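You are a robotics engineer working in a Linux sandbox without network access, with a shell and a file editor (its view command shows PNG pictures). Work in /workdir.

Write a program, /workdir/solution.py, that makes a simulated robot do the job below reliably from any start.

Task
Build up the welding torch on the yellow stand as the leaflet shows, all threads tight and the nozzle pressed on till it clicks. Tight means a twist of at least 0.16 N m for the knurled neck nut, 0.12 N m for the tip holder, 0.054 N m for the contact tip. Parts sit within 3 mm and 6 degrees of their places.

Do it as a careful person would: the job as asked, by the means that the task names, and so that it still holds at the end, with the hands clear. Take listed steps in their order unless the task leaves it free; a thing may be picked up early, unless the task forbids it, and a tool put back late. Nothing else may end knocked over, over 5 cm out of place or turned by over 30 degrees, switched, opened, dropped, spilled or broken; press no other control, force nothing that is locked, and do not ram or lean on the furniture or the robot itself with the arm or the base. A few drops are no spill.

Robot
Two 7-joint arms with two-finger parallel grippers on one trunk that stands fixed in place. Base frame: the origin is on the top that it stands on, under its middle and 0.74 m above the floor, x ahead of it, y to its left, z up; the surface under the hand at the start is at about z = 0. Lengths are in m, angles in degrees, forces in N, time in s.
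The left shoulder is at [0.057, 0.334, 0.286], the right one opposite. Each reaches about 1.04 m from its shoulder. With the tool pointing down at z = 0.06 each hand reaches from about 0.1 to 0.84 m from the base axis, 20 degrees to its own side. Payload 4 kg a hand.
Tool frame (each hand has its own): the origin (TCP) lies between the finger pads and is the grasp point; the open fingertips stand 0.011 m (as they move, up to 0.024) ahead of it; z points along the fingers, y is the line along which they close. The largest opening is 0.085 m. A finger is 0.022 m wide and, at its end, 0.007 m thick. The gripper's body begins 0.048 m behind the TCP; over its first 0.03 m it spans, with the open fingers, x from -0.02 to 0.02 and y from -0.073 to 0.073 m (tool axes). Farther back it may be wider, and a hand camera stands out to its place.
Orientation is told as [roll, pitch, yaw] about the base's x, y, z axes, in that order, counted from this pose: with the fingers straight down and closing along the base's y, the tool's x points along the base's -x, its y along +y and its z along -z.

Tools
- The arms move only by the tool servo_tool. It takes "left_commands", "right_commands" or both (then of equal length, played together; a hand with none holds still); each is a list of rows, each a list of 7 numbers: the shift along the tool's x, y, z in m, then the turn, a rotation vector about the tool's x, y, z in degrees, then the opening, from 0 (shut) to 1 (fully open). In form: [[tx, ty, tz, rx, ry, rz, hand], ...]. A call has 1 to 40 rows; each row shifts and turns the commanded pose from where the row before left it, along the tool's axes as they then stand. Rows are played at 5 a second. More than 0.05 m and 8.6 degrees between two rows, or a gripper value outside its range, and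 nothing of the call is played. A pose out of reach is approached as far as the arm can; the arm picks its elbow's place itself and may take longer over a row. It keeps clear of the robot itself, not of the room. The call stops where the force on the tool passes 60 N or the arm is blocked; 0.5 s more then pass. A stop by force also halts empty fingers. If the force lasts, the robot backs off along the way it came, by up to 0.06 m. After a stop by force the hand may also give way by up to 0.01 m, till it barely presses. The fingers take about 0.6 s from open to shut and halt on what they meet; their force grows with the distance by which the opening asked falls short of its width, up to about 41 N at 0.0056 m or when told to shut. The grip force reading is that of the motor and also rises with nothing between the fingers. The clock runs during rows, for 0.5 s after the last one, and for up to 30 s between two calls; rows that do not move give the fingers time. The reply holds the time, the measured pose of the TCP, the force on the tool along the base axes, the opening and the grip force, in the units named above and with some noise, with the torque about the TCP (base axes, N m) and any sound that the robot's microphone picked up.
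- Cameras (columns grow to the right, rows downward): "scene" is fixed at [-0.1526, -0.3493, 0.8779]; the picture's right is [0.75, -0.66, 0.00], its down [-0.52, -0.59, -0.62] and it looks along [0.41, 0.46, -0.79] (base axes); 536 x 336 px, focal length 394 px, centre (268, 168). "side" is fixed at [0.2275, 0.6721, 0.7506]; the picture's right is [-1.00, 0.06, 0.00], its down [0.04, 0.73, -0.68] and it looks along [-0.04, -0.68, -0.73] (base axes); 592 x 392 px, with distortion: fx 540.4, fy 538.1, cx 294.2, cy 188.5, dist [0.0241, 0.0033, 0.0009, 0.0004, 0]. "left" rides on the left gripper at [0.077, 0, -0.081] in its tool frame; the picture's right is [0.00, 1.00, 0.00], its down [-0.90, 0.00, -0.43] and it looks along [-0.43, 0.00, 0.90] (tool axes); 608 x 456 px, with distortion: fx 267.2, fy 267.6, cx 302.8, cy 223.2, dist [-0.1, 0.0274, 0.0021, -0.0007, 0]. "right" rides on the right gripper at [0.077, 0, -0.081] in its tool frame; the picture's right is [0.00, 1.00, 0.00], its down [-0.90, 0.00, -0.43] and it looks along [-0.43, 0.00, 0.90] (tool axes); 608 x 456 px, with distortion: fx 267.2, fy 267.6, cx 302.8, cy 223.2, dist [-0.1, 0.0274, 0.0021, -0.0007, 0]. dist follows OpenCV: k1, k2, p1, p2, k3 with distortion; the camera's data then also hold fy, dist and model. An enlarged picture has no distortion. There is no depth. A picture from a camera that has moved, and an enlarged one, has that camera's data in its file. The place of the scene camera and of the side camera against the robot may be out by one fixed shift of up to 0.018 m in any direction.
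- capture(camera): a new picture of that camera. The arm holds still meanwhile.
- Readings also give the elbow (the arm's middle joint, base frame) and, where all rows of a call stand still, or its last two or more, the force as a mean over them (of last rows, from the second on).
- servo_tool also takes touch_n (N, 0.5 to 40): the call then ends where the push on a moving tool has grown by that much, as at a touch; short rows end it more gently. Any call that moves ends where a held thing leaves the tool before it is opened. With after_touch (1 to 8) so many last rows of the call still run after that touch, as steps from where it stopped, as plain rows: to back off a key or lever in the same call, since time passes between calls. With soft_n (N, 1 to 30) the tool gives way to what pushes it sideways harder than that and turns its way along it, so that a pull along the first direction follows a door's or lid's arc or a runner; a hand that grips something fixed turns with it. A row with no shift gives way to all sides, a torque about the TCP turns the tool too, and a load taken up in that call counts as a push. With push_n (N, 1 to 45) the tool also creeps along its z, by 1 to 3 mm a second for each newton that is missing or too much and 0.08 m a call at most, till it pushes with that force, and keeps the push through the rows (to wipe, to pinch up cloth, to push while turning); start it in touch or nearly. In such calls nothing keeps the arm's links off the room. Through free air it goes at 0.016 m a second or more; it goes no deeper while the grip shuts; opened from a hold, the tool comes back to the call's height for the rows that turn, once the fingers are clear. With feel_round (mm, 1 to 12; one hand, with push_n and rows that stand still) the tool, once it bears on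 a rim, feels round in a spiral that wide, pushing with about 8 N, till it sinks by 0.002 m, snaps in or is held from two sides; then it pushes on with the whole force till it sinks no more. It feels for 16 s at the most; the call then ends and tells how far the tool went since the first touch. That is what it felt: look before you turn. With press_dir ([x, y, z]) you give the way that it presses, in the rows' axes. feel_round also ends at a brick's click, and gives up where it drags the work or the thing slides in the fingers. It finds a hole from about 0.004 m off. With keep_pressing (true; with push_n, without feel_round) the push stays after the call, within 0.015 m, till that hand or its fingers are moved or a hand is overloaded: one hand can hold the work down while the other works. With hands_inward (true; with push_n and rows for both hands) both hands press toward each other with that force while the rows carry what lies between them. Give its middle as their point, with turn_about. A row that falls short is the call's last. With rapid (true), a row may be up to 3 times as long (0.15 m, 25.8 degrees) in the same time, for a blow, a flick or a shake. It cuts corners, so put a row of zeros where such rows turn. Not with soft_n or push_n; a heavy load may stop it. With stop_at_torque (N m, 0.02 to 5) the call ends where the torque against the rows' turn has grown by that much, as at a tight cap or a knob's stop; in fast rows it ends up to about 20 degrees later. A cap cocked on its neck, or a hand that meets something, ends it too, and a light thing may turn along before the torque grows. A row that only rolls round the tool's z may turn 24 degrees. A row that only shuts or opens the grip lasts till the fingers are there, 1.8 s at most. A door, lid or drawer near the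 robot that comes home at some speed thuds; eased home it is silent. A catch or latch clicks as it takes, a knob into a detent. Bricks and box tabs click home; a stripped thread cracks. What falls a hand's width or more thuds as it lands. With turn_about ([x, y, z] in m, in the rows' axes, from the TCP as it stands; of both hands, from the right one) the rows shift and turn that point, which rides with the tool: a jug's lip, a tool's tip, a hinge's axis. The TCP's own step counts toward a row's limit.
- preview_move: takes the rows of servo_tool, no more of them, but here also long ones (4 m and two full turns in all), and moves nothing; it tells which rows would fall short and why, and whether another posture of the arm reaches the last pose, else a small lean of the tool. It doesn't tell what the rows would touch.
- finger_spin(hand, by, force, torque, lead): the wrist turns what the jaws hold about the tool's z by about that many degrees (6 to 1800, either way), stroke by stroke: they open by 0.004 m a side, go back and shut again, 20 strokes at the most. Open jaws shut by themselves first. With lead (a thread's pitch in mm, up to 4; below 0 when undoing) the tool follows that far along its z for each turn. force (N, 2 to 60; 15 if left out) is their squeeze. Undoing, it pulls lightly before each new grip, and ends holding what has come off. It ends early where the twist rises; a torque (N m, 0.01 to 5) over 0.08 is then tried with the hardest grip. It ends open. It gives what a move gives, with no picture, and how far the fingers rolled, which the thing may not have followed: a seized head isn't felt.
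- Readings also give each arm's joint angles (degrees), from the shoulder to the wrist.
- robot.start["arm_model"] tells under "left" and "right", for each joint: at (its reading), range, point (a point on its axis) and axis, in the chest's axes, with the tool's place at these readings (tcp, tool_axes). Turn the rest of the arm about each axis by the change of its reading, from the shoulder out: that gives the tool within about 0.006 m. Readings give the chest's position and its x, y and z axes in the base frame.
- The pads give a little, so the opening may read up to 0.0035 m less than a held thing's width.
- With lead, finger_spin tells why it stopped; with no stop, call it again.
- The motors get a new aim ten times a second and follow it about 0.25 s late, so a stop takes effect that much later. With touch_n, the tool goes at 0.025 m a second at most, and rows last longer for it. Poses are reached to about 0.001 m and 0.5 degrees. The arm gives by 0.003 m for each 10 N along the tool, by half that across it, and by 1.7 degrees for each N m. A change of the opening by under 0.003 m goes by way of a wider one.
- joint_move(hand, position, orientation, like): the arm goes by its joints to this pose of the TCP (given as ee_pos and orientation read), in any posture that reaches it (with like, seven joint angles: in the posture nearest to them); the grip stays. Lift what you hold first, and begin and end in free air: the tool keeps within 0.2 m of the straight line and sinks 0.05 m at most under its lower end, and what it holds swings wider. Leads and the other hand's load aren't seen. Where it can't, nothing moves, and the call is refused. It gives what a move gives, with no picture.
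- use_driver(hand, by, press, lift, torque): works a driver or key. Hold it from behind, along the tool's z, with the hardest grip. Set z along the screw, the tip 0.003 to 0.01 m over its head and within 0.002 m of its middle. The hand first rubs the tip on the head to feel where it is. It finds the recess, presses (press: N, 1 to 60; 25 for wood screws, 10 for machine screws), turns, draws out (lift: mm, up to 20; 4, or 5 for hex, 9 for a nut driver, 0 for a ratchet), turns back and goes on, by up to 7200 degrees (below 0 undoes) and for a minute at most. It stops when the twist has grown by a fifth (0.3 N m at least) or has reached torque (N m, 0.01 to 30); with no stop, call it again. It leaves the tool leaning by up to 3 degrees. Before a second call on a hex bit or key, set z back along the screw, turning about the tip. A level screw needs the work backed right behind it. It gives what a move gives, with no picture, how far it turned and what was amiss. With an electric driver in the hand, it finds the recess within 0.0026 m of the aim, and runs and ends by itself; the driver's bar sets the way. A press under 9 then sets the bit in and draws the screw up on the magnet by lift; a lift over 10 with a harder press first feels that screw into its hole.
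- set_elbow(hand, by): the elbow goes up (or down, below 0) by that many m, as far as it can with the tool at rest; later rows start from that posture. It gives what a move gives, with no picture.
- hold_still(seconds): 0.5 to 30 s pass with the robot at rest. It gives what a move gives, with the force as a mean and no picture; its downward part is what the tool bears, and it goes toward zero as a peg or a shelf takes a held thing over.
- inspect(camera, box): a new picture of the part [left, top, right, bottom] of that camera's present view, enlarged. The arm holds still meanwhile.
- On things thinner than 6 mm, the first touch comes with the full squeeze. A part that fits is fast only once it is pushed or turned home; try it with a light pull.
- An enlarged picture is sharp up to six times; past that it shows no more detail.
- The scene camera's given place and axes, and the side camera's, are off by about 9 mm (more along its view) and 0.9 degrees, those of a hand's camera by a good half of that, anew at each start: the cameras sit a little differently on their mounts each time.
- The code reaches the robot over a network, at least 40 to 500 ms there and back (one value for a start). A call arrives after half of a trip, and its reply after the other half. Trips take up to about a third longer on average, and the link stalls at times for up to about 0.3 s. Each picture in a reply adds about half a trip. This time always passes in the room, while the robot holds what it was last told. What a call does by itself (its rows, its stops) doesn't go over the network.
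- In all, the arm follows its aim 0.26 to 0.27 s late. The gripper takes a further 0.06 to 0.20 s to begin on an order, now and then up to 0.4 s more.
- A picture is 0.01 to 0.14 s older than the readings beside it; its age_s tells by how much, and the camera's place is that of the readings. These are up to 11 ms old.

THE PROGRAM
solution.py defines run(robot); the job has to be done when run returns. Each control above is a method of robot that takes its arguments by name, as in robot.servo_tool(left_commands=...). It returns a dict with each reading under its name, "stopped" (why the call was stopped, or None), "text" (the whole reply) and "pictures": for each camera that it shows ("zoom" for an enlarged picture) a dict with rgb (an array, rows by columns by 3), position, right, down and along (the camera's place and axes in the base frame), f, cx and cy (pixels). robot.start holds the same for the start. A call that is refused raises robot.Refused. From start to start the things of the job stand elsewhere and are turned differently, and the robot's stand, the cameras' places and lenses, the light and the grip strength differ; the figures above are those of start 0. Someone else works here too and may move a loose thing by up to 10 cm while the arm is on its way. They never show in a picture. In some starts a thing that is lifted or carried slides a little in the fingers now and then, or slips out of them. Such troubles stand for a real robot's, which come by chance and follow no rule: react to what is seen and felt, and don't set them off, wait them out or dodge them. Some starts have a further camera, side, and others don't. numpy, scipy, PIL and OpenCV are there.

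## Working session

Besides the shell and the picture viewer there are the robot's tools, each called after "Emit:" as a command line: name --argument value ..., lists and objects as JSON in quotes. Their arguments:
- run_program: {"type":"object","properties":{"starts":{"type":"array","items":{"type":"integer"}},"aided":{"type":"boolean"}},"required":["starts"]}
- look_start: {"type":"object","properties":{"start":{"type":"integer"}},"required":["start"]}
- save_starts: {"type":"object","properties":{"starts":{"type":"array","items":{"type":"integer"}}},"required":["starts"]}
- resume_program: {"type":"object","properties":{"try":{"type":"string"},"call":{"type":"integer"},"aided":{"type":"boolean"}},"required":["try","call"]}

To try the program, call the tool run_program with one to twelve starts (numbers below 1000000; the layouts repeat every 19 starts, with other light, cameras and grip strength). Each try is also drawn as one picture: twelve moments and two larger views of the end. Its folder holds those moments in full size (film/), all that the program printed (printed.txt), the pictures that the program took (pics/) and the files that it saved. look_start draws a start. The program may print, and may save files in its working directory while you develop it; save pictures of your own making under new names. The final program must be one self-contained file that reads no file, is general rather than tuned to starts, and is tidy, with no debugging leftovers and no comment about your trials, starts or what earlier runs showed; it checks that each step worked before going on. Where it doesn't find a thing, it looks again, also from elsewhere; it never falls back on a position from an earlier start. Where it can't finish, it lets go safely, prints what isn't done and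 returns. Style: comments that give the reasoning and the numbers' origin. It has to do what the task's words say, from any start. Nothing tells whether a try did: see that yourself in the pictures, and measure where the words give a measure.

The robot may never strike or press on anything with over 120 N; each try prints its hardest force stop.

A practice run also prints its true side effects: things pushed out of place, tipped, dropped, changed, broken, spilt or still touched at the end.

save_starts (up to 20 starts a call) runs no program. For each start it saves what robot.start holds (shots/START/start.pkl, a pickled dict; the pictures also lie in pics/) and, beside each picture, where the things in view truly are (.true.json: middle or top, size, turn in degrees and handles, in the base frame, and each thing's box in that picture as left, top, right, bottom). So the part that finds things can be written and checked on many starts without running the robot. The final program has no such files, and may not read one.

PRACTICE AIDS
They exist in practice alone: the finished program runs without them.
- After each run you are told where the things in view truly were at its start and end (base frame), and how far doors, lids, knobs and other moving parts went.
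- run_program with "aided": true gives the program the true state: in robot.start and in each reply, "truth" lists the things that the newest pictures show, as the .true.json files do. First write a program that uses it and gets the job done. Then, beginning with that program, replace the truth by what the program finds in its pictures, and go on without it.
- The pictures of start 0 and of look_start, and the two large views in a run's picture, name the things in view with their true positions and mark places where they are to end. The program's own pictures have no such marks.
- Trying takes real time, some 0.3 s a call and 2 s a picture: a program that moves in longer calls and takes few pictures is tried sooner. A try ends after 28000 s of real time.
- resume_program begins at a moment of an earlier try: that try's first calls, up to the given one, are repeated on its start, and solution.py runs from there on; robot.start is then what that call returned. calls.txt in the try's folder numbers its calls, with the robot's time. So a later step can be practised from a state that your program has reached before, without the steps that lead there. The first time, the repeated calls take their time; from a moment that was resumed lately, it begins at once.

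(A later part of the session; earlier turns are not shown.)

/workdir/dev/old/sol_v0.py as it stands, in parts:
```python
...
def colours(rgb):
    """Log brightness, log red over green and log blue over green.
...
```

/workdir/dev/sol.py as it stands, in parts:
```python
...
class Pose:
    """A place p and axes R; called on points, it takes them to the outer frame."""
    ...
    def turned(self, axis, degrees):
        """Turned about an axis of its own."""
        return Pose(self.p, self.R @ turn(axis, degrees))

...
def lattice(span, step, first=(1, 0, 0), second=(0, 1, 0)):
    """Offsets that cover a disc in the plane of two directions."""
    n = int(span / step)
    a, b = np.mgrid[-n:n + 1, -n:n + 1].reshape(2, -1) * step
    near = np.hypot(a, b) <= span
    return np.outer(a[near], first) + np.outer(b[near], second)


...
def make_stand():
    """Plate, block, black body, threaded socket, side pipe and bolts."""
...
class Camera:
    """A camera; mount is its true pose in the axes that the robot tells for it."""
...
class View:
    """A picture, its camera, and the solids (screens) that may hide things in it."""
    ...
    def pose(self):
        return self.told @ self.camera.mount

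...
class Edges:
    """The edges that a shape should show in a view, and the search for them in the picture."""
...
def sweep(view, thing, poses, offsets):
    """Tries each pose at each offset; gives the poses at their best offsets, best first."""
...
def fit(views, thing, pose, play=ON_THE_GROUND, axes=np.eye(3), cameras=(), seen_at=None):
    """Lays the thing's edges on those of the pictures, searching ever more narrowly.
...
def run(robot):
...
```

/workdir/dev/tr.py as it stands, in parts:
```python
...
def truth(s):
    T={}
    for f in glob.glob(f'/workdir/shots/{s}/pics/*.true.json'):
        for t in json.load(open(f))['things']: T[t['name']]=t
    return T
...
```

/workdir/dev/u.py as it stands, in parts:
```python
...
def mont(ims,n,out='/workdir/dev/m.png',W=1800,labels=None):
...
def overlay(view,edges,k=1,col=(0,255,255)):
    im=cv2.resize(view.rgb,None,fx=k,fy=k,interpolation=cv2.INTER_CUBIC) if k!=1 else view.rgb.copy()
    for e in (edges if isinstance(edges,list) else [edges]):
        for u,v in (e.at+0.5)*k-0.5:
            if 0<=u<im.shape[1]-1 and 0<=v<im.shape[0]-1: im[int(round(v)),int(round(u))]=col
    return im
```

```bash
cd /workdir/dev; cat fake.py; cat tr.py u.py; cat stands.json; ls ../runs/018_start9 ../runs/018_start9/*|head -60; ls ../shots | tr '\n' ' '
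```

```text
"""Kinematic stand-in for the robot with perfect vision: tests plans and logic."""
import sys,time
from u import *
import sol
from sol import *
from tr import truth
STANDS=json.load(open('/workdir/dev/stands.json'))
def rpy(R): return Rotation.from_matrix(R@FINGERS_DOWN).as_euler('xyz',degrees=True)
class Fake:
    class Refused(Exception): pass
    def __init__(s,k,edit=None):
        s.start=st=pickle.load(open(f'/workdir/shots/{k}/start.pkl','rb')); s.t=0; s.calls=0;s.pics=0
        T={**truth(k+19),**truth(k)}; p,y=STANDS[str(k)]
        s.parts={p.name:p for p in make_parts()}
        s.true={'stand':Pose(p).turned('z',y)}
        for n,t in T.items():
            c=np.array(t['centre'])
            if t['tilt']>45: s.true[n]=Pose(c*(1,1,0)).turned('z',{9:122,10:60}[k])@tipped(s.parts[n].shape,90)[0]
            else: s.true[n]=Pose([*c[:2],t['foot_top_z'][0]]).turned('z',t['yaw'])
        if 'nylon block' not in s.true:
            N=s.true['torch neck']; s.true['nylon block']=min((N@Pose((d,0,-0.01)) for d in(-.03,.03)),key=lambda P:norm(P.p-p))
        if edit: edit(s)
        s.tool={n:Pose(st[n+'_ee_pos'],FINGERS_DOWN) for n in('left','right')}; s.w={'left':.085,'right':.085}; s.held={}; s.turn={}
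    def reply(s,stopped=None,**k):
        r={'stopped':stopped,**k}; s.calls+=1
        for n,T in s.tool.items():
            q=inverse(SHOULDERS[n],T); assert q is not None,'out of reach'
            r|={n+'_ee_pos':T.p,n+'_orientation':rpy(T.R),n+'_width':s.w[n],n+'_elbow':forward(SHOULDERS[n],q)[0]}
        return r
    def hold_still(s,seconds): s.t+=seconds; return s.reply()
    def joint_move(s,hand,position,orientation,like):
        s.tool[hand]=Pose(position,Rotation.from_euler('xyz',orientation,degrees=True).as_matrix()@FINGERS_DOWN); s.t+=3; return s.reply()
    def servo_tool(s,left_commands=None,right_commands=None,touch_n=None,stop_at_torque=None):
        n='left' if left_commands else 'right'; s.t+=0.8; S=s.true['stand'].p
        for row in left_commands or right_commands:
            row=np.array(row); assert norm(row[:3])<=0.05 and norm(row[3:6])<=8.6 and 0<=row[6]<=1
            s.t+=0.2; old=s.tool[n]; T=s.tool[n]=old@Pose(row[:3],rotation(np.radians(row[3:6]))); w=row[6]*.085
            if abs(w-s.w[n])>0.001 and not (w==0 and n in s.held): s.t+=0.6
            if w>0:
                s.w[n]=w; s.held.pop(n,None)
                if touch_n and touch_n>15 and T.p[2]<0.266: s.true['gas nozzle']=Pose(S+UP*0.175); return s.reply('touch',heard='snap')
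            elif n not in s.held:
                s.w[n]=0
                d={m:Solid(p.shape,s.true[m]).distance(T([[x,0,z] for x in np.linspace(-.011,.011,12) for z in (0,0.01,0.018,0.022)])).min() for m,p in s.parts.items()}
                c=[m for m in d if d[m]<-0.001]
                if c: m=c[-1]; s.held[n]=(m,T.inv()@s.true[m],norm((s.true[m].p-S)[:2])<0.005); s.w[n]=s.parts[m].width
            else:
                m,L,on=s.held[n]; P=s.true[m]=T@L; p=s.parts[m]
                if on:
                    s.turn[m]=s.turn.get(m,0)-np.degrees(rotvec(T.R@old.R.T)[2])
                    if s.turn[m]>(p.rest-p.seat)/p.pitch*360: return s.reply('torque')
                elif touch_n and T.p[2]<old.p[2]:
                    under=p.rest-P.p[2] if norm((P.p-S)[:2])<0.005 else -P(p.shape.corners)[:,2].min()
                    if under>0: s.tool[n]=T.moved(UP*under); s.true[m]=s.tool[n]@L; return s.reply('touch')
        return s.reply()
def setup(k,edit=None,verbose=True):
    F=Fake(k,edit)
    def see(self,thing):
        F.pics+=1; thing.pose=F.true[thing.name]; return True
    Bench.spot=lambda self,c,thing,*a: see(self,thing)
    Bench.find=lambda self,thing,v: see(self,thing)
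    def measure(self,part,*a): F.pics+=2; return F.true[part.name]
    Bench.measure=measure
    def overlook(self,c): self.outline=np.float32(F.true['stand']([[-.64,-.3,0],[.64,-.3,0],[.64,.55,0],[-.64,.55,0]])[:,:2])
    Bench.overlook=overlook
    def look(self,c,*a): F.pics+=1; F.looks=getattr(F,'looks','')+c.name[0]; return object()
    Bench.look=look
    sol.sweep=lambda v,t,poses,o:poses
    sol.fit=lambda v,t,p,*a,**k:Fit(p,1,1,1)
    return F
def lean(part,tool):
    g=part.pose.inv()@tool; return round(np.degrees(np.arctan2(g.R[2,0],-g.R[2,2])))
_pp,_ps=sol.plan_pick,sol.plan_strokes
def pp(rooms,part,place,*sh):
    t=time.time(); c=_pp(rooms,part,place,*sh); t=time.time()-t
    if len(rooms)>1 or not c: print(f'[{part.name.split()[-1]}',f'{c[0].name[0]} {lean(part,c[1])} z{c[1].p[2]*1e3:.0f}' if c else 'NONE',f'{t:.0f}s]',end=' '); return c
def ps(rooms,part,lift):
    t=time.time(); c=_ps(rooms,part,lift); t=time.time()-t
    print(f'<{c[0].name[0]} {lean(part,c[1])} arc {c[2]} {t:.0f}s>' if c else '<NONE>',end=' '); return c
sol.plan_pick,sol.plan_strokes=pp,ps
sol.print=lambda *a: None if a[0].endswith('is on.') else print('\n  ',*a,end=' ')
if __name__=='__main__':
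    for k in map(int,sys.argv[1:]):
        F=setup(k); t=time.time(); print('##',k,end=' '); sol.run(F); print(F.looks,f'sim {F.t:.0f} calls {F.calls} pics {F.pics} cpu {time.time()-t:.0f}',flush=True)
import json,glob,pickle,sys
def truth(s):
    T={}
    for f in glob.glob(f'/workdir/shots/{s}/pics/*.true.json'):
        for t in json.load(open(f))['things']: T[t['name']]=t
    return T
if __name__=='__main__':
  for s in range(20):
    T=truth(s); st=pickle.load(open(f'/workdir/shots/{s}/start.pkl','rb'))
    print('---',s,st['left_ee_pos'],st['right_ee_pos'],st['chest position'],list(st['pictures']),st['arm_model']['left']['point'][0],st['arm_model']['right']['point'][0])
    for n,t in sorted(T.items()): print('  ',n,{k:v for k,v in t.items() if k not in('name','box')})
import pickle,numpy as np,cv2,json,glob
from PIL import Image
np.set_printoptions(precision=4,suppress=True,linewidth=170)
def mont(ims,n,out='/workdir/dev/m.png',W=1800,labels=None):
    w=max(i.shape[1] for i in ims);h=max(i.shape[0] for i in ims)
    M=np.zeros((h*((len(ims)+n-1)//n),w*n,3),np.uint8)
    for k,i in enumerate(ims):
        i=np.ascontiguousarray(i).copy()
        if i.ndim==2: i=np.dstack([i]*3)
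        if labels: cv2.putText(i,str(labels[k]),(3,int(14*max(1,w*n/W))),0,0.5*max(1,w*n/W),(255,255,0),1,cv2.LINE_AA)
        M[k//n*h:k//n*h+i.shape[0],k%n*w:k%n*w+i.shape[1]]=i
    if M.shape[1]>W: M=cv2.resize(M,None,fx=W/M.shape[1],fy=W/M.shape[1],interpolation=cv2.INTER_AREA)
    Image.fromarray(M).save(out)
def loadpic(f):
    d=json.load(open(f[:-4]+'.json')); d={k:(np.array(v) if isinstance(v,list) else v) for k,v in d.items()}
    d['rgb']=np.array(Image.open(f).convert('RGB')); return d
def overlay(view,edges,k=1,col=(0,255,255)):
    im=cv2.resize(view.rgb,None,fx=k,fy=k,interpolation=cv2.INTER_CUBIC) if k!=1 else view.rgb.copy()
    for e in (edges if isinstance(edges,list) else [edges]):
        for u,v in (e.at+0.5)*k-0.5:
            if 0<=u<im.shape[1]-1 and 0<=v<im.shape[0]-1: im[int(round(v)),int(round(u))]=col
    return im
{"0": [[0.202, -0.0335, 0], -90], "1": [[0.2279, -0.0968, 0.0], -90], "2": [[0.4397, -0.1098, 0], 0], "3": [[0.193, -0.157, 0.0], -90], "4": [[0.234, -0.1263, 0.0], -90], "5": [[0.4306, -0.1119, 0.0], 0], "6": [[0.2119, -0.1478, 0.0], -90], "7": [[0.2318, -0.1309, 0.0], -90], "8": [[0.5529, -0.1259, 0.0], 0], "9": [[0.5261, -0.1063, 0.0], 0], "10": [[0.4073, -0.1033, 0.0], 0], "11": [[0.5284, -0.1101, 0.0], 0], "12": [[0.255, -0.1628, 0.0], -90], "13": [[0.4223, -0.1152, 0.0], 0], "14": [[0.515, -0.116, 0.0], 0], "15": [[0.1941, -0.0275, 0.0], -90], "16": [[0.2313, -0.1757, 0.0], -90], "17": [[0.4982, 0.0743, 0.0], -180], "18": [[0.5597, -0.0912, 0.0], 0]}../runs/018_start9/calls.txt
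../runs/018_start9/film.png
../runs/018_start9/printed.txt
../runs/018_start9/rec.pkl
../runs/018_start9/solution.py

../runs/018_start9:
calls.txt
film
film.png
pics
printed.txt
rec.pkl
solution.py

../runs/018_start9/film:
00_0s.png
01_19s.png
02_26s.png
03_35s.png
04_52s.png
05_71s.png
06_87s.png
07_96s.png
08_108s.png
09_108s.png
10_124s.png
11_132s.png

../runs/018_start9/pics:
000_left.json
000_left.png
000_right.json
000_right.png
000_scene.json
000_scene.png
000_side.json
000_side.png
007_left.json
007_left.png
008_right.json
008_right.png
009_scene.json
009_scene.png
010_side.json
010_side.png
011_zoom.json
011_zoom.png
012_zoom.json
012_zoom.png
013_zoom.json
013_zoom.png
014_zoom.json
014_zoom.png
018_zoom.json
018_zoom.png
021_zoom.json
021_zoom.png
023_zoom.json
023_zoom.png
0 1 10 11 12 13 14 15 16 17 18 19 2 20 21 22 23 24 25 26 27 28 29 3 30 31 32 33 34 35 36 37 38 39 4 5 6 7 8 9 
```

```bash
cd /workdir/runs; cat 018_start14/printed.txt | cut -c1-200; cat 018_start14/calls.txt | head -30 | cut -c1-200
```

```text
 #9 t20 reco leaflet sc OK s0.91 sh1.00 c0.85 alt0.00 [0.5061 0.2348 0.1325] tilt0.0 err [-25.9  -3.2  -0.5] T0 1.2s
 #10 t20 reco stand sc OK s0.72 sh1.00 c0.71 alt0.00 [ 0.515  -0.1129  0.0485] tilt0.0  1.0s
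   #21 t48 set_e l [0.5001, -0.1112, 0.1867] F [-0.1, 0.7, 0.9] T [0.04, -0.02, 0.03] w 0.0853 left hand out of reach, approached as far as the arm can: row 1
   #23 t51 set_e l [0.5001, -0.1112, 0.1867] F [-0.1, -0.2, 0.2] T [0.01, 0.02, 0.0] w 0.0853 left hand out of reach, approached as far as the arm can: row 1
   #28 t72 set_e r [0.5049, -0.1123, 0.1846] F [-0.5, 0.1, 0.8] T [-0.02, 0.0, -0.02] w 0.0852 right hand out of reach, approached as far as the arm can: row 1
CAL [ 0.5391 -0.11    0.    ] -0.32 
    left [-4.7 -2.2  7.1] [ 0.3  -0.03  0.44] 
    right [-5.3 -0.1  3.4] [-0.32 -0.01  0.14] 
    scene [-1.8 10.7 -8.4] [-0.12  0.76  0.24] 
    side [0. 0. 0.] [0. 0. 0.]
 #46 t102 reco leaflet sc OK s0.92 sh1.00 c0.84 alt0.00 [0.5315 0.2405 0.1325] tilt0.0 err [-0.5  2.5 -0.5] T0 1.0s
 #47 t102 reco block si OK s0.77 sh1.00 c0.79 alt0.00 [ 0.8443 -0.1654  0.012 ] tilt0.0 err [-12.7  -2.4   0. ] T0 0.3s
 #48 t102 reco neck sc NO s0.05 sh0.94 c0.00 alt0.00 [ 0.8256 -0.1824  0.065 ] tilt0.0 err [-59.4 -31.4   0. ] T0 0.1s
 #49 t102 reco neck sc OK s0.78 sh0.95 c0.22 alt0.30 [ 0.8858 -0.1536  0.065 ] tilt0.0 err [ 0.8 -2.6  0. ] T0 0.1s
 #50 t102 reco nozzle si OK s0.79 sh1.00 c0.86 alt0.44 [ 0.2403 -0.1736  0.0335] tilt0.0 err [-26.7  -0.6  -0.5] T0 0.4s
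 #51 t102 reco nut ri NO s0.21 sh0.56 c0.38 alt0.19 [-0.1149  0.3778  0.0095] tilt180.0 err [-850.9  464.8   -0.5] T0 0.5s
 #52 t102 reco nut sc OK s0.79 sh1.00 c0.45 alt0.52 [ 0.7368 -0.0883  0.0095] tilt0.0 err [ 0.8 -1.3 -0.5] T0 0.4s
 #53 t102 reco holder si NO s0.40 sh0.98 c0.80 alt0.33 [ 0.4684 -0.0778  0.008 ] tilt90.0 err [ 28.4 -13.8  -6. ] T0 0.5s
 #54 t102 reco holder si OK s0.79 sh1.00 c0.79 alt0.56 [ 0.419  -0.0631  0.014 ] tilt0.0 err [-21.    0.9   0. ] T0 0.5s
 #55 t102 reco tip le NO s0.38 sh1.00 c0.77 alt0.29 [ 0.2642 -0.1653  0.005 ] tilt90.0 err [-599.8   35.7  -11. ] T0 0.4s
 #56 t102 reco tip ri NO s0.33 sh0.81 c0.67 alt0.25 [ 0.2584 -0.1695  0.005 ] tilt90.0 err [-605.6   31.5  -11. ] T0 0.5s
 #57 t102 reco tip sc NO s0.47 sh1.00 c0.83 alt0.30 [ 0.2622 -0.1735  0.005 ] tilt90.0 err [-601.8   27.5  -11. ] T0 0.4s
 #58 t102 reco tip si OK s0.60 sh0.49 c0.23 alt0.09 [ 0.8544 -0.2065  0.005 ] tilt90.0 err [ -9.6  -5.5 -11. ] T0 0.4s
 #59 t102 reco insulator si OK s0.64 sh1.00 c0.93 alt0.54 [ 0.3759 -0.1392  0.007 ] tilt0.0 err [-23.1  -0.2   0. ] T0 0.4s
 #60 t102 reco diffuser sc OK s0.76 sh1.00 c0.36 alt0.52 [ 0.5721 -0.0144  0.007 ] tilt0.0 err [-0.9  0.6  0. ] T0 0.3s
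The torch is built up.
real 131 cpu 12 sim 117.1 calls 62
1 1.2 s servo_tool
2 2.9 s servo_tool
3 10.9 s joint_move
4 19.8 s joint_move
5 20.0 s capture
6 20.2 s capture
7 20.5 s capture
8 20.7 s capture
9 21.0 s inspect
10 22.5 s inspect
11 23.8 s inspect
12 24.1 s inspect
13 28.1 s joint_move
14 33.0 s servo_tool
15 33.2 s inspect
16 37.1 s servo_tool
17 37.2 s inspect
18 41.5 s servo_tool
19 41.6 s inspect
20 45.9 s servo_tool
21 48.0 s set_elbow
22 48.2 s inspect
23 50.8 s set_elbow
24 56.7 s servo_tool
25 58.4 s joint_move
26 67.1 s servo_tool
27 70.4 s servo_tool
28 72.1 s set_elbow
29 72.3 s inspect
30 76.9 s servo_tool
```

```bash
cd /workdir/dev; cat > rp.py <<'EOF'
"""Helpers to read a recorded run."""
from u import *
def load(run):
    L=pickle.load(open(f'/workdir/runs/{run}/rec.pkl','rb'))
    return L
def dec(r):
    r=dict(r); r['pictures']={c:{**p,'rgb':cv2.imdecode(p['rgb'],1)} for c,p in r.get('pictures',{}).items()}; return r
def pic(L,i):
    return list(dec(L[i][2])['pictures'].values())[0]
EOF
python3 -c "
from rp import *
L=load('018_start14')
for i,(n,k,r) in enumerate(L):
    if i>17 and i<42: print(i,n,{a:(b if 'commands' not in a else len(b)) for a,b in k.items()}, r.get('left_joint angles'),r.get('left_elbow'),r.get('right_joint angles'))
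ids=[i for i,(n,k,r) in enumerate(L) if n=='inspect' and 9<i<42]
mont([pic(L,i)['rgb'] for i in ids],5,labels=ids)
"
```

```text
18 servo_tool {'left_commands': 17} [40.6, 57.1, -24.6, 33.4, 20.2, 91.1, 36.1] [0.3309, 0.1089, 0.5176] [-59.3, -10.1, 0.8, 85.2, 0.0, 84.8, 0.0]
19 inspect {'camera': 'left', 'box': [173, 127, 431, 321]} None None None
20 servo_tool {'left_commands': 17} [30.3, 58.3, -42.2, 44.1, 30.4, 89.8, 122.1] [0.3742, 0.1558, 0.5118] [-59.3, -10.1, 0.9, 85.2, 0.0, 84.8, 0.0]
21 set_elbow {'hand': 'left', 'by': 0.3} [30.8, 57.8, -40.2, 44.3, 28.7, 89.3, 122.7] [0.3689, 0.155, 0.5137] [-59.3, -10.1, 0.9, 85.2, 0.0, 84.8, 0.0]
22 inspect {'camera': 'left', 'box': [152, 112, 450, 335]} None None None
23 set_elbow {'hand': 'left', 'by': 0.3} [30.8, 57.8, -40.2, 44.3, 28.7, 89.3, 122.7] [0.3689, 0.155, 0.5137] [-59.3, -10.1, 0.9, 85.2, 0.0, 84.8, 0.0]
24 servo_tool {'left_commands': 26} [-8.7, -9.8, -11.6, 84.8, -3.8, 84.9, 4.4] [-0.0126, 0.3259, 0.6999] [-59.3, -10.1, 0.9, 85.2, 0.0, 84.8, 0.0]
25 joint_move {'hand': 'left', 'position': [0.3931348633856347, 0.2831809482313158, 0.4906250929479422], 'orientation': [0.0, 20.000000000000004, 172.0], 'like': [8, -10, 0, 85, 0, 85, 0]} [6.6, -10.0, -0.6, 85.0, -0.5, 85.1, 0.6] [-0.0099, 0.3465, 0.7007] [-59.3, -10.1, 0.9, 85.2, 0.0, 84.8, 0.0]
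26 servo_tool {'right_commands': 40} [6.5, -10.0, -0.6, 85.0, -0.5, 85.1, 0.6] [-0.0099, 0.3465, 0.7007] [-17.1, 29.1, -36.0, 81.7, 14.4, 73.1, 96.3]
27 servo_tool {'right_commands': 13} [6.5, -10.0, -0.6, 85.0, -0.5, 85.1, 0.6] [-0.0099, 0.3465, 0.7007] [-1.0, 42.3, -45.1, 81.0, 25.1, 72.1, 119.0]
28 set_elbow {'hand': 'right', 'by': 0.3} [6.5, -10.0, -0.6, 85.0, -0.5, 85.1, 0.6] [-0.0099, 0.3465, 0.7007] [11.3, 36.3, -21.0, 81.6, 8.8, 68.4, 132.1]
29 inspect {'camera': 'right', 'box': [153, 108, 456, 335]} None None None
30 servo_tool {'right_commands': 19} [6.5, -10.0, -0.6, 85.0, -0.5, 85.1, 0.6] [-0.0099, 0.3465, 0.7007] [44.6, 48.4, 4.4, 56.0, 11.7, 88.9, 47.3]
31 inspect {'camera': 'right', 'box': [174, 127, 431, 319]} None None None
32 servo_tool {'right_commands': 17} [6.5, -10.0, -0.6, 85.0, -0.5, 85.1, 0.6] [-0.0099, 0.3465, 0.7007] [40.0, 31.3, 21.9, 89.5, -11.4, 56.4, -15.7]
33 inspect {'camera': 'right', 'box': [153, 110, 453, 335]} None None None
34 servo_tool {'right_commands': 23} [6.5, -10.0, -0.6, 85.0, -0.5, 85.1, 0.6] [-0.0099, 0.3465, 0.7007] [25.9, 29.7, 35.9, 97.2, -40.0, 66.6, -64.1]
35 inspect {'camera': 'right', 'box': [173, 127, 430, 319]} None None None
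36 servo_tool {'right_commands': 24} [6.5, -10.0, -0.6, 85.0, -0.5, 85.1, 0.6] [-0.0099, 0.3465, 0.7007] [2.7, -17.7, 39.8, 86.4, 18.8, 88.1, -20.0]
37 joint_move {'hand': 'right', 'position': [0.22820438520701847, -0.6213385412344429, 0.4906250929479422], 'orientation': [0.0, 20.000000000000004, 120.00000000000001], 'like': [-60, -10, 0, 85, 0, 85, 0]} [6.5, -10.0, -0.6, 85.0, -0.5, 85.1, 0.6] [-0.0099, 0.3465, 0.7007] [-56.9, -10.3, 2.3, 85.4, 0.8, 84.6, -0.8]
38 inspect {'camera': 'scene', 'box': [227, 143, 337, 212]} None None None
39 inspect {'camera': 'side', 'box': [275, 160, 422, 257]} None None None
40 joint_move {'hand': 'left', 'position': [0.3931348633856347, 0.2831809482313158, 0.4906250929479422], 'orientation': [0.0, 20.000000000000004, 172.0], 'like': [8, -10, 0, 85, 0, 85, 0]} [6.5, -10.0, -0.6, 85.0, -0.5, 85.1, 0.6] [-0.0099, 0.3465, 0.7007] [-56.8, -10.3, 2.4, 85.4, 0.8, 84.6, -0.8]
41 joint_move {'hand': 'right', 'position': [0.3931348633856347, -0.2831809482313158, 0.4906250929479422], 'orientation': [0.0, 20.000000000000004, -172.0], 'like': [8, -10, 0, 85, 0, 85, 0]} [6.5, -10.0, -0.6, 85.0, -0.5, 85.1, 0.6] [-0.0099, 0.3465, 0.7007] [6.4, -10.0, -1.0, 85.1, -0.4, 84.9, 0.5]
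```

View /workdir/dev/m.png

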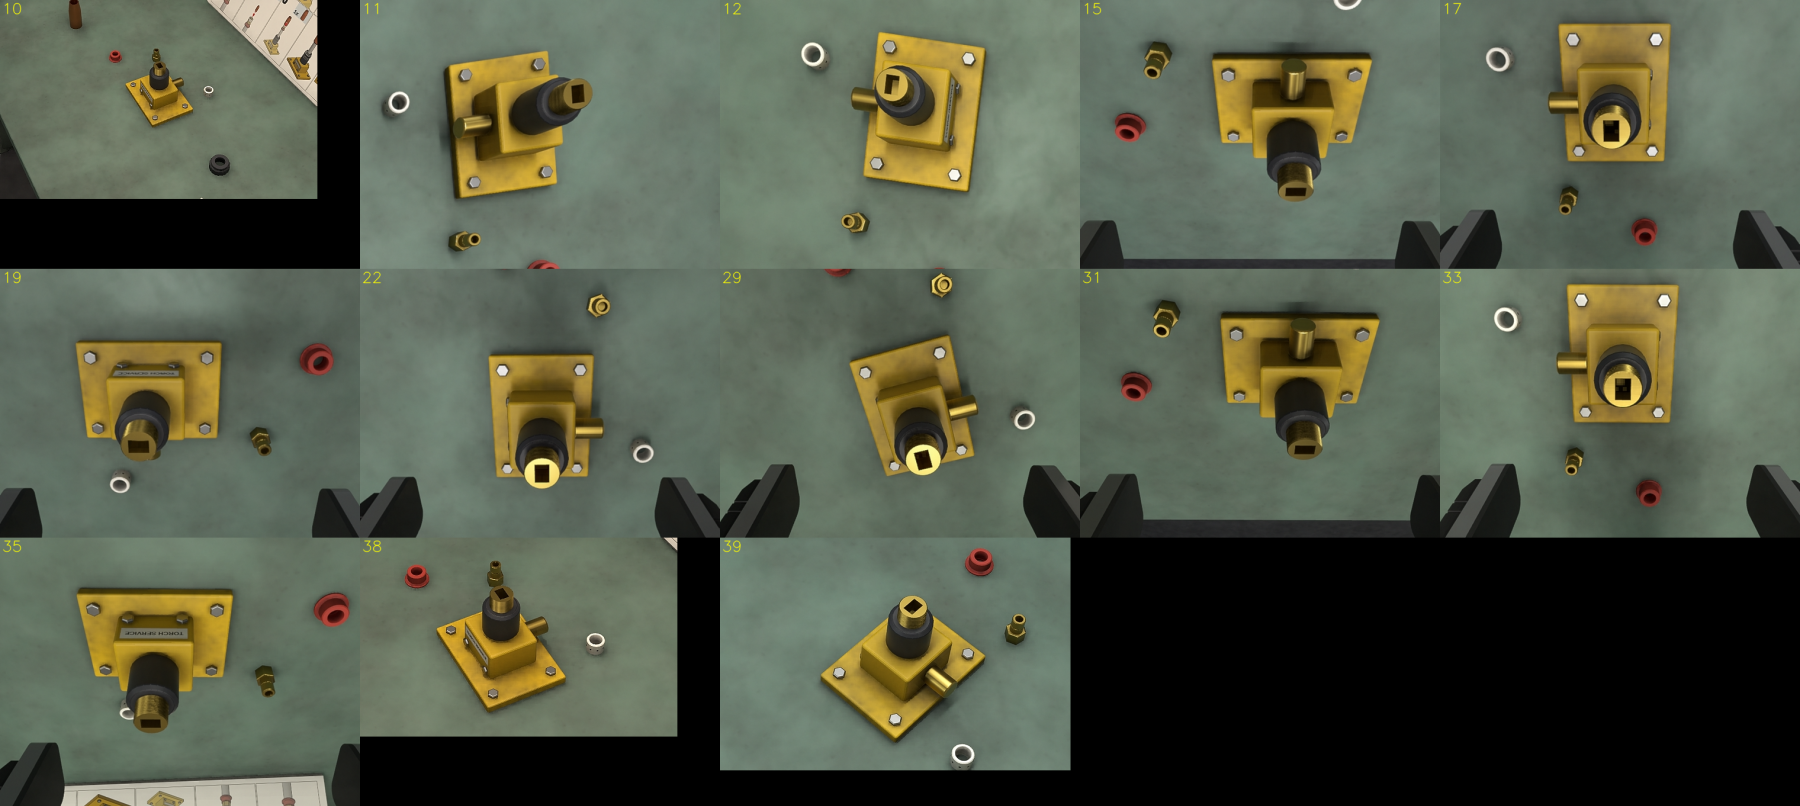

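```bash
cd /workdir/dev; export OMP_NUM_THREADS=1 OPENBLAS_NUM_THREADS=1; cat > v6.py <<'EOF'
from rp import *
from sol import *
L=load('018_start14')
class R: start=dec(L[0][2])
cam=Camera(R,'side'); v=View(pic(L,39),cam)
st=make_stand(); st.pose=Pose([0.5391,-0.11,0]).turned('z',-0.32)
p=sweep(v,st,[st.pose],lattice(0.04,st.grain))[0]; print(p.p)
f=fit([v],st,p); print(f,f.pose.p)
print(v.colours[250,250],v.colours[300,290])
mont([overlay(v,Edges(v,st.shape,q)) for q in (st.pose,p,f.pose)],3)
EOF
python3 v6.py
```

```text
[ 0.5231 -0.11    0.    ]
Fit(pose=<sol.Pose object at 0x7f3d33eff110>, support=np.float64(0.4684623486978451), share=np.float64(1.0), tint=np.float64(0.708301404853129)) [ 0.5214 -0.1104  0.    ]
[5.044  0.7656 1.1415] [5.3692 0.0452 0.0698]
```

View /workdir/dev/m.png

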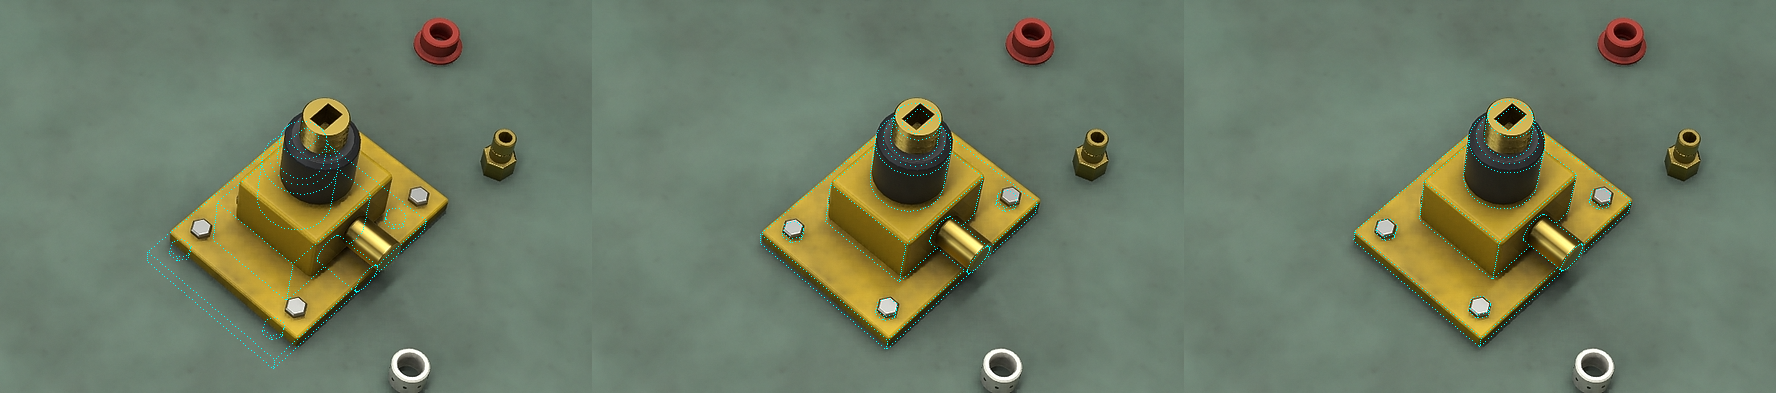

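```bash
cd /workdir/dev; export OMP_NUM_THREADS=1 OPENBLAS_NUM_THREADS=1; grep -E "tip|block|neck" ../runs/018_start9/printed.txt | cut -c1-170; python3 -c "
from rp import *
from tr import truth
for k in (9,14,28,33):
    T=truth(k)
    for n in ('contact tip','nylon block','torch neck'): 
        if n in T: print(k,{a:b for a,b in T[n].items() if a!='box'})
ims=[]
L=load('018_start9')
for i,(n,k,r) in enumerate(L):
    if n=='inspect' and i>44: ims.append(pic(L,i)['rgb'])
L=load('018_start14')
ims+=[pic(L,i)['rgb'] for i in (47,49,58)]
mont(ims,5)
"
```

```text
 #46 t96 reco block ri OK s0.68 sh0.86 c0.75 alt0.00 [ 0.7988 -0.1103  0.012 ] tilt0.0 err [-6.2  1.7  0. ] T0 0.2s
 #47 t96 reco neck le NO s0.05 sh0.72 c0.00 alt0.00 [ 0.7536 -0.102   0.065 ] tilt0.0 err [-81.4  11.    0. ] T0 0.1s
 #48 t96 reco neck ri NO s0.13 sh0.94 c0.00 alt0.00 [ 0.7685 -0.0977  0.065 ] tilt0.0 err [-66.5  15.3   0. ] T0 0.1s
 #49 t96 reco neck sc NO s0.03 sh0.91 c0.00 alt0.00 [ 0.7667 -0.1027  0.065 ] tilt0.0 err [-68.3  10.3   0. ] T0 0.2s
 #50 t96 reco neck sc OK s0.79 sh0.91 c0.18 alt0.06 [ 0.8385 -0.1126  0.065 ] tilt0.0 err [3.5 0.4 0. ] T0 0.2s
 #54 t96 reco tip si NO s0.58 sh1.00 c0.02 alt0.04 [0.321  0.0055 0.005 ] tilt90.0 err [-531.    72.5    0. ] T90 0.4s
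 #55 t96 reco tip sc NO s0.43 sh0.87 c0.33 alt0.34 [ 0.8612 -0.0778  0.016 ] tilt0.0 err [  9.2 -10.8  11. ] T90 0.3s
 #56 t96 reco tip si NO s0.57 sh1.00 c0.01 alt0.03 [0.3205 0.006  0.005 ] tilt90.0 err [-531.5   73.     0. ] T90 0.4s
 #57 t96 reco tip si NO s0.54 sh1.00 c0.01 alt0.02 [0.3177 0.001  0.005 ] tilt90.0 err [-534.3   68.     0. ] T90 0.4s
 #58 t96 reco tip si NO s0.45 sh1.00 c0.02 alt0.00 [ 0.4574 -0.1206  0.005 ] tilt90.0 err [-394.6  -53.6    0. ] T90 0.4s
 #59 t96 reco tip le NO s0.44 sh1.00 c0.01 alt0.02 [ 0.3392 -0.0035  0.005 ] tilt90.0 err [-512.8   63.5    0. ] T90 0.5s
 #68 t108 reco tip si NO s0.51 sh0.76 c0.02 alt0.06 [0.3219 0.0051 0.005 ] tilt90.0 err [-530.1   72.1    0. ] T90 0.3s
 #69 t108 reco tip sc NO s0.42 sh0.88 c0.33 alt0.33 [ 0.8612 -0.0778  0.016 ] tilt0.0 err [  9.2 -10.8  11. ] T90 0.3s
 #70 t108 reco tip si NO s0.46 sh1.00 c0.02 alt0.00 [ 0.4574 -0.1207  0.005 ] tilt90.0 err [-394.6  -53.7    0. ] T90 0.4s
 #71 t108 reco tip le NO s0.51 sh0.82 c0.04 alt0.10 [ 0.4952 -0.1424  0.0146] tilt90.0 err [-356.8  -75.4    9.6] T90 4.1s
 #72 t108 reco tip ri NO s0.48 sh1.00 c0.07 alt0.00 [ 0.4898 -0.1473  0.0256] tilt0.0 err [-362.2  -80.3   20.6] T90 5.1s
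 #73 t108 reco tip le NO s0.32 sh1.00 c0.00 alt0.00 [ 0.7558 -0.0869  0.04  ] tilt0.0 err [-96.2 -19.9  35. ] T90 4.1s
 #74 t108 reco tip ri OK s0.74 sh0.60 c0.55 alt0.00 [ 0.85   -0.0661  0.005 ] tilt90.0 err [-2.   0.9  0. ] T90 4.1s
9 {'name': 'contact tip', 'centre': [0.852, -0.067, 0.005], 'size': [0.01, 0.01, 0.032], 'yaw': 32.0, 'tilt': 90, 'foot_top_z': [-0.001, 0.011]}
9 {'name': 'torch neck', 'centre': [0.835, -0.113, 0.065], 'size': [0.022, 0.022, 0.11], 'yaw': -1.0, 'tilt': 0, 'foot_top_z': [0.01, 0.12]}
14 {'name': 'contact tip', 'centre': [0.864, -0.201, 0.016], 'size': [0.01, 0.01, 0.032], 'yaw': 38.0, 'tilt': 0, 'foot_top_z': [0.0, 0.032]}
14 {'name': 'torch neck', 'centre': [0.885, -0.151, 0.065], 'size': [0.022, 0.022, 0.11], 'yaw': 22.0, 'tilt': 0, 'foot_top_z': [0.01, 0.12]}
28 {'name': 'contact tip', 'centre': [0.852, -0.067, 0.005], 'size': [0.01, 0.01, 0.032], 'yaw': 32.0, 'tilt': 90, 'foot_top_z': [-0.001, 0.011]}
28 {'name': 'torch neck', 'centre': [0.835, -0.113, 0.065], 'size': [0.022, 0.022, 0.11], 'yaw': -1.0, 'tilt': 0, 'foot_top_z': [0.01, 0.12]}
33 {'name': 'contact tip', 'centre': [0.864, -0.201, 0.016], 'size': [0.01, 0.01, 0.032], 'yaw': 38.0, 'tilt': 0, 'foot_top_z': [0.0, 0.032]}
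33 {'name': 'torch neck', 'centre': [0.885, -0.151, 0.065], 'size': [0.022, 0.022, 0.11], 'yaw': 22.0, 'tilt': 0, 'foot_top_z': [0.01, 0.12]}
```

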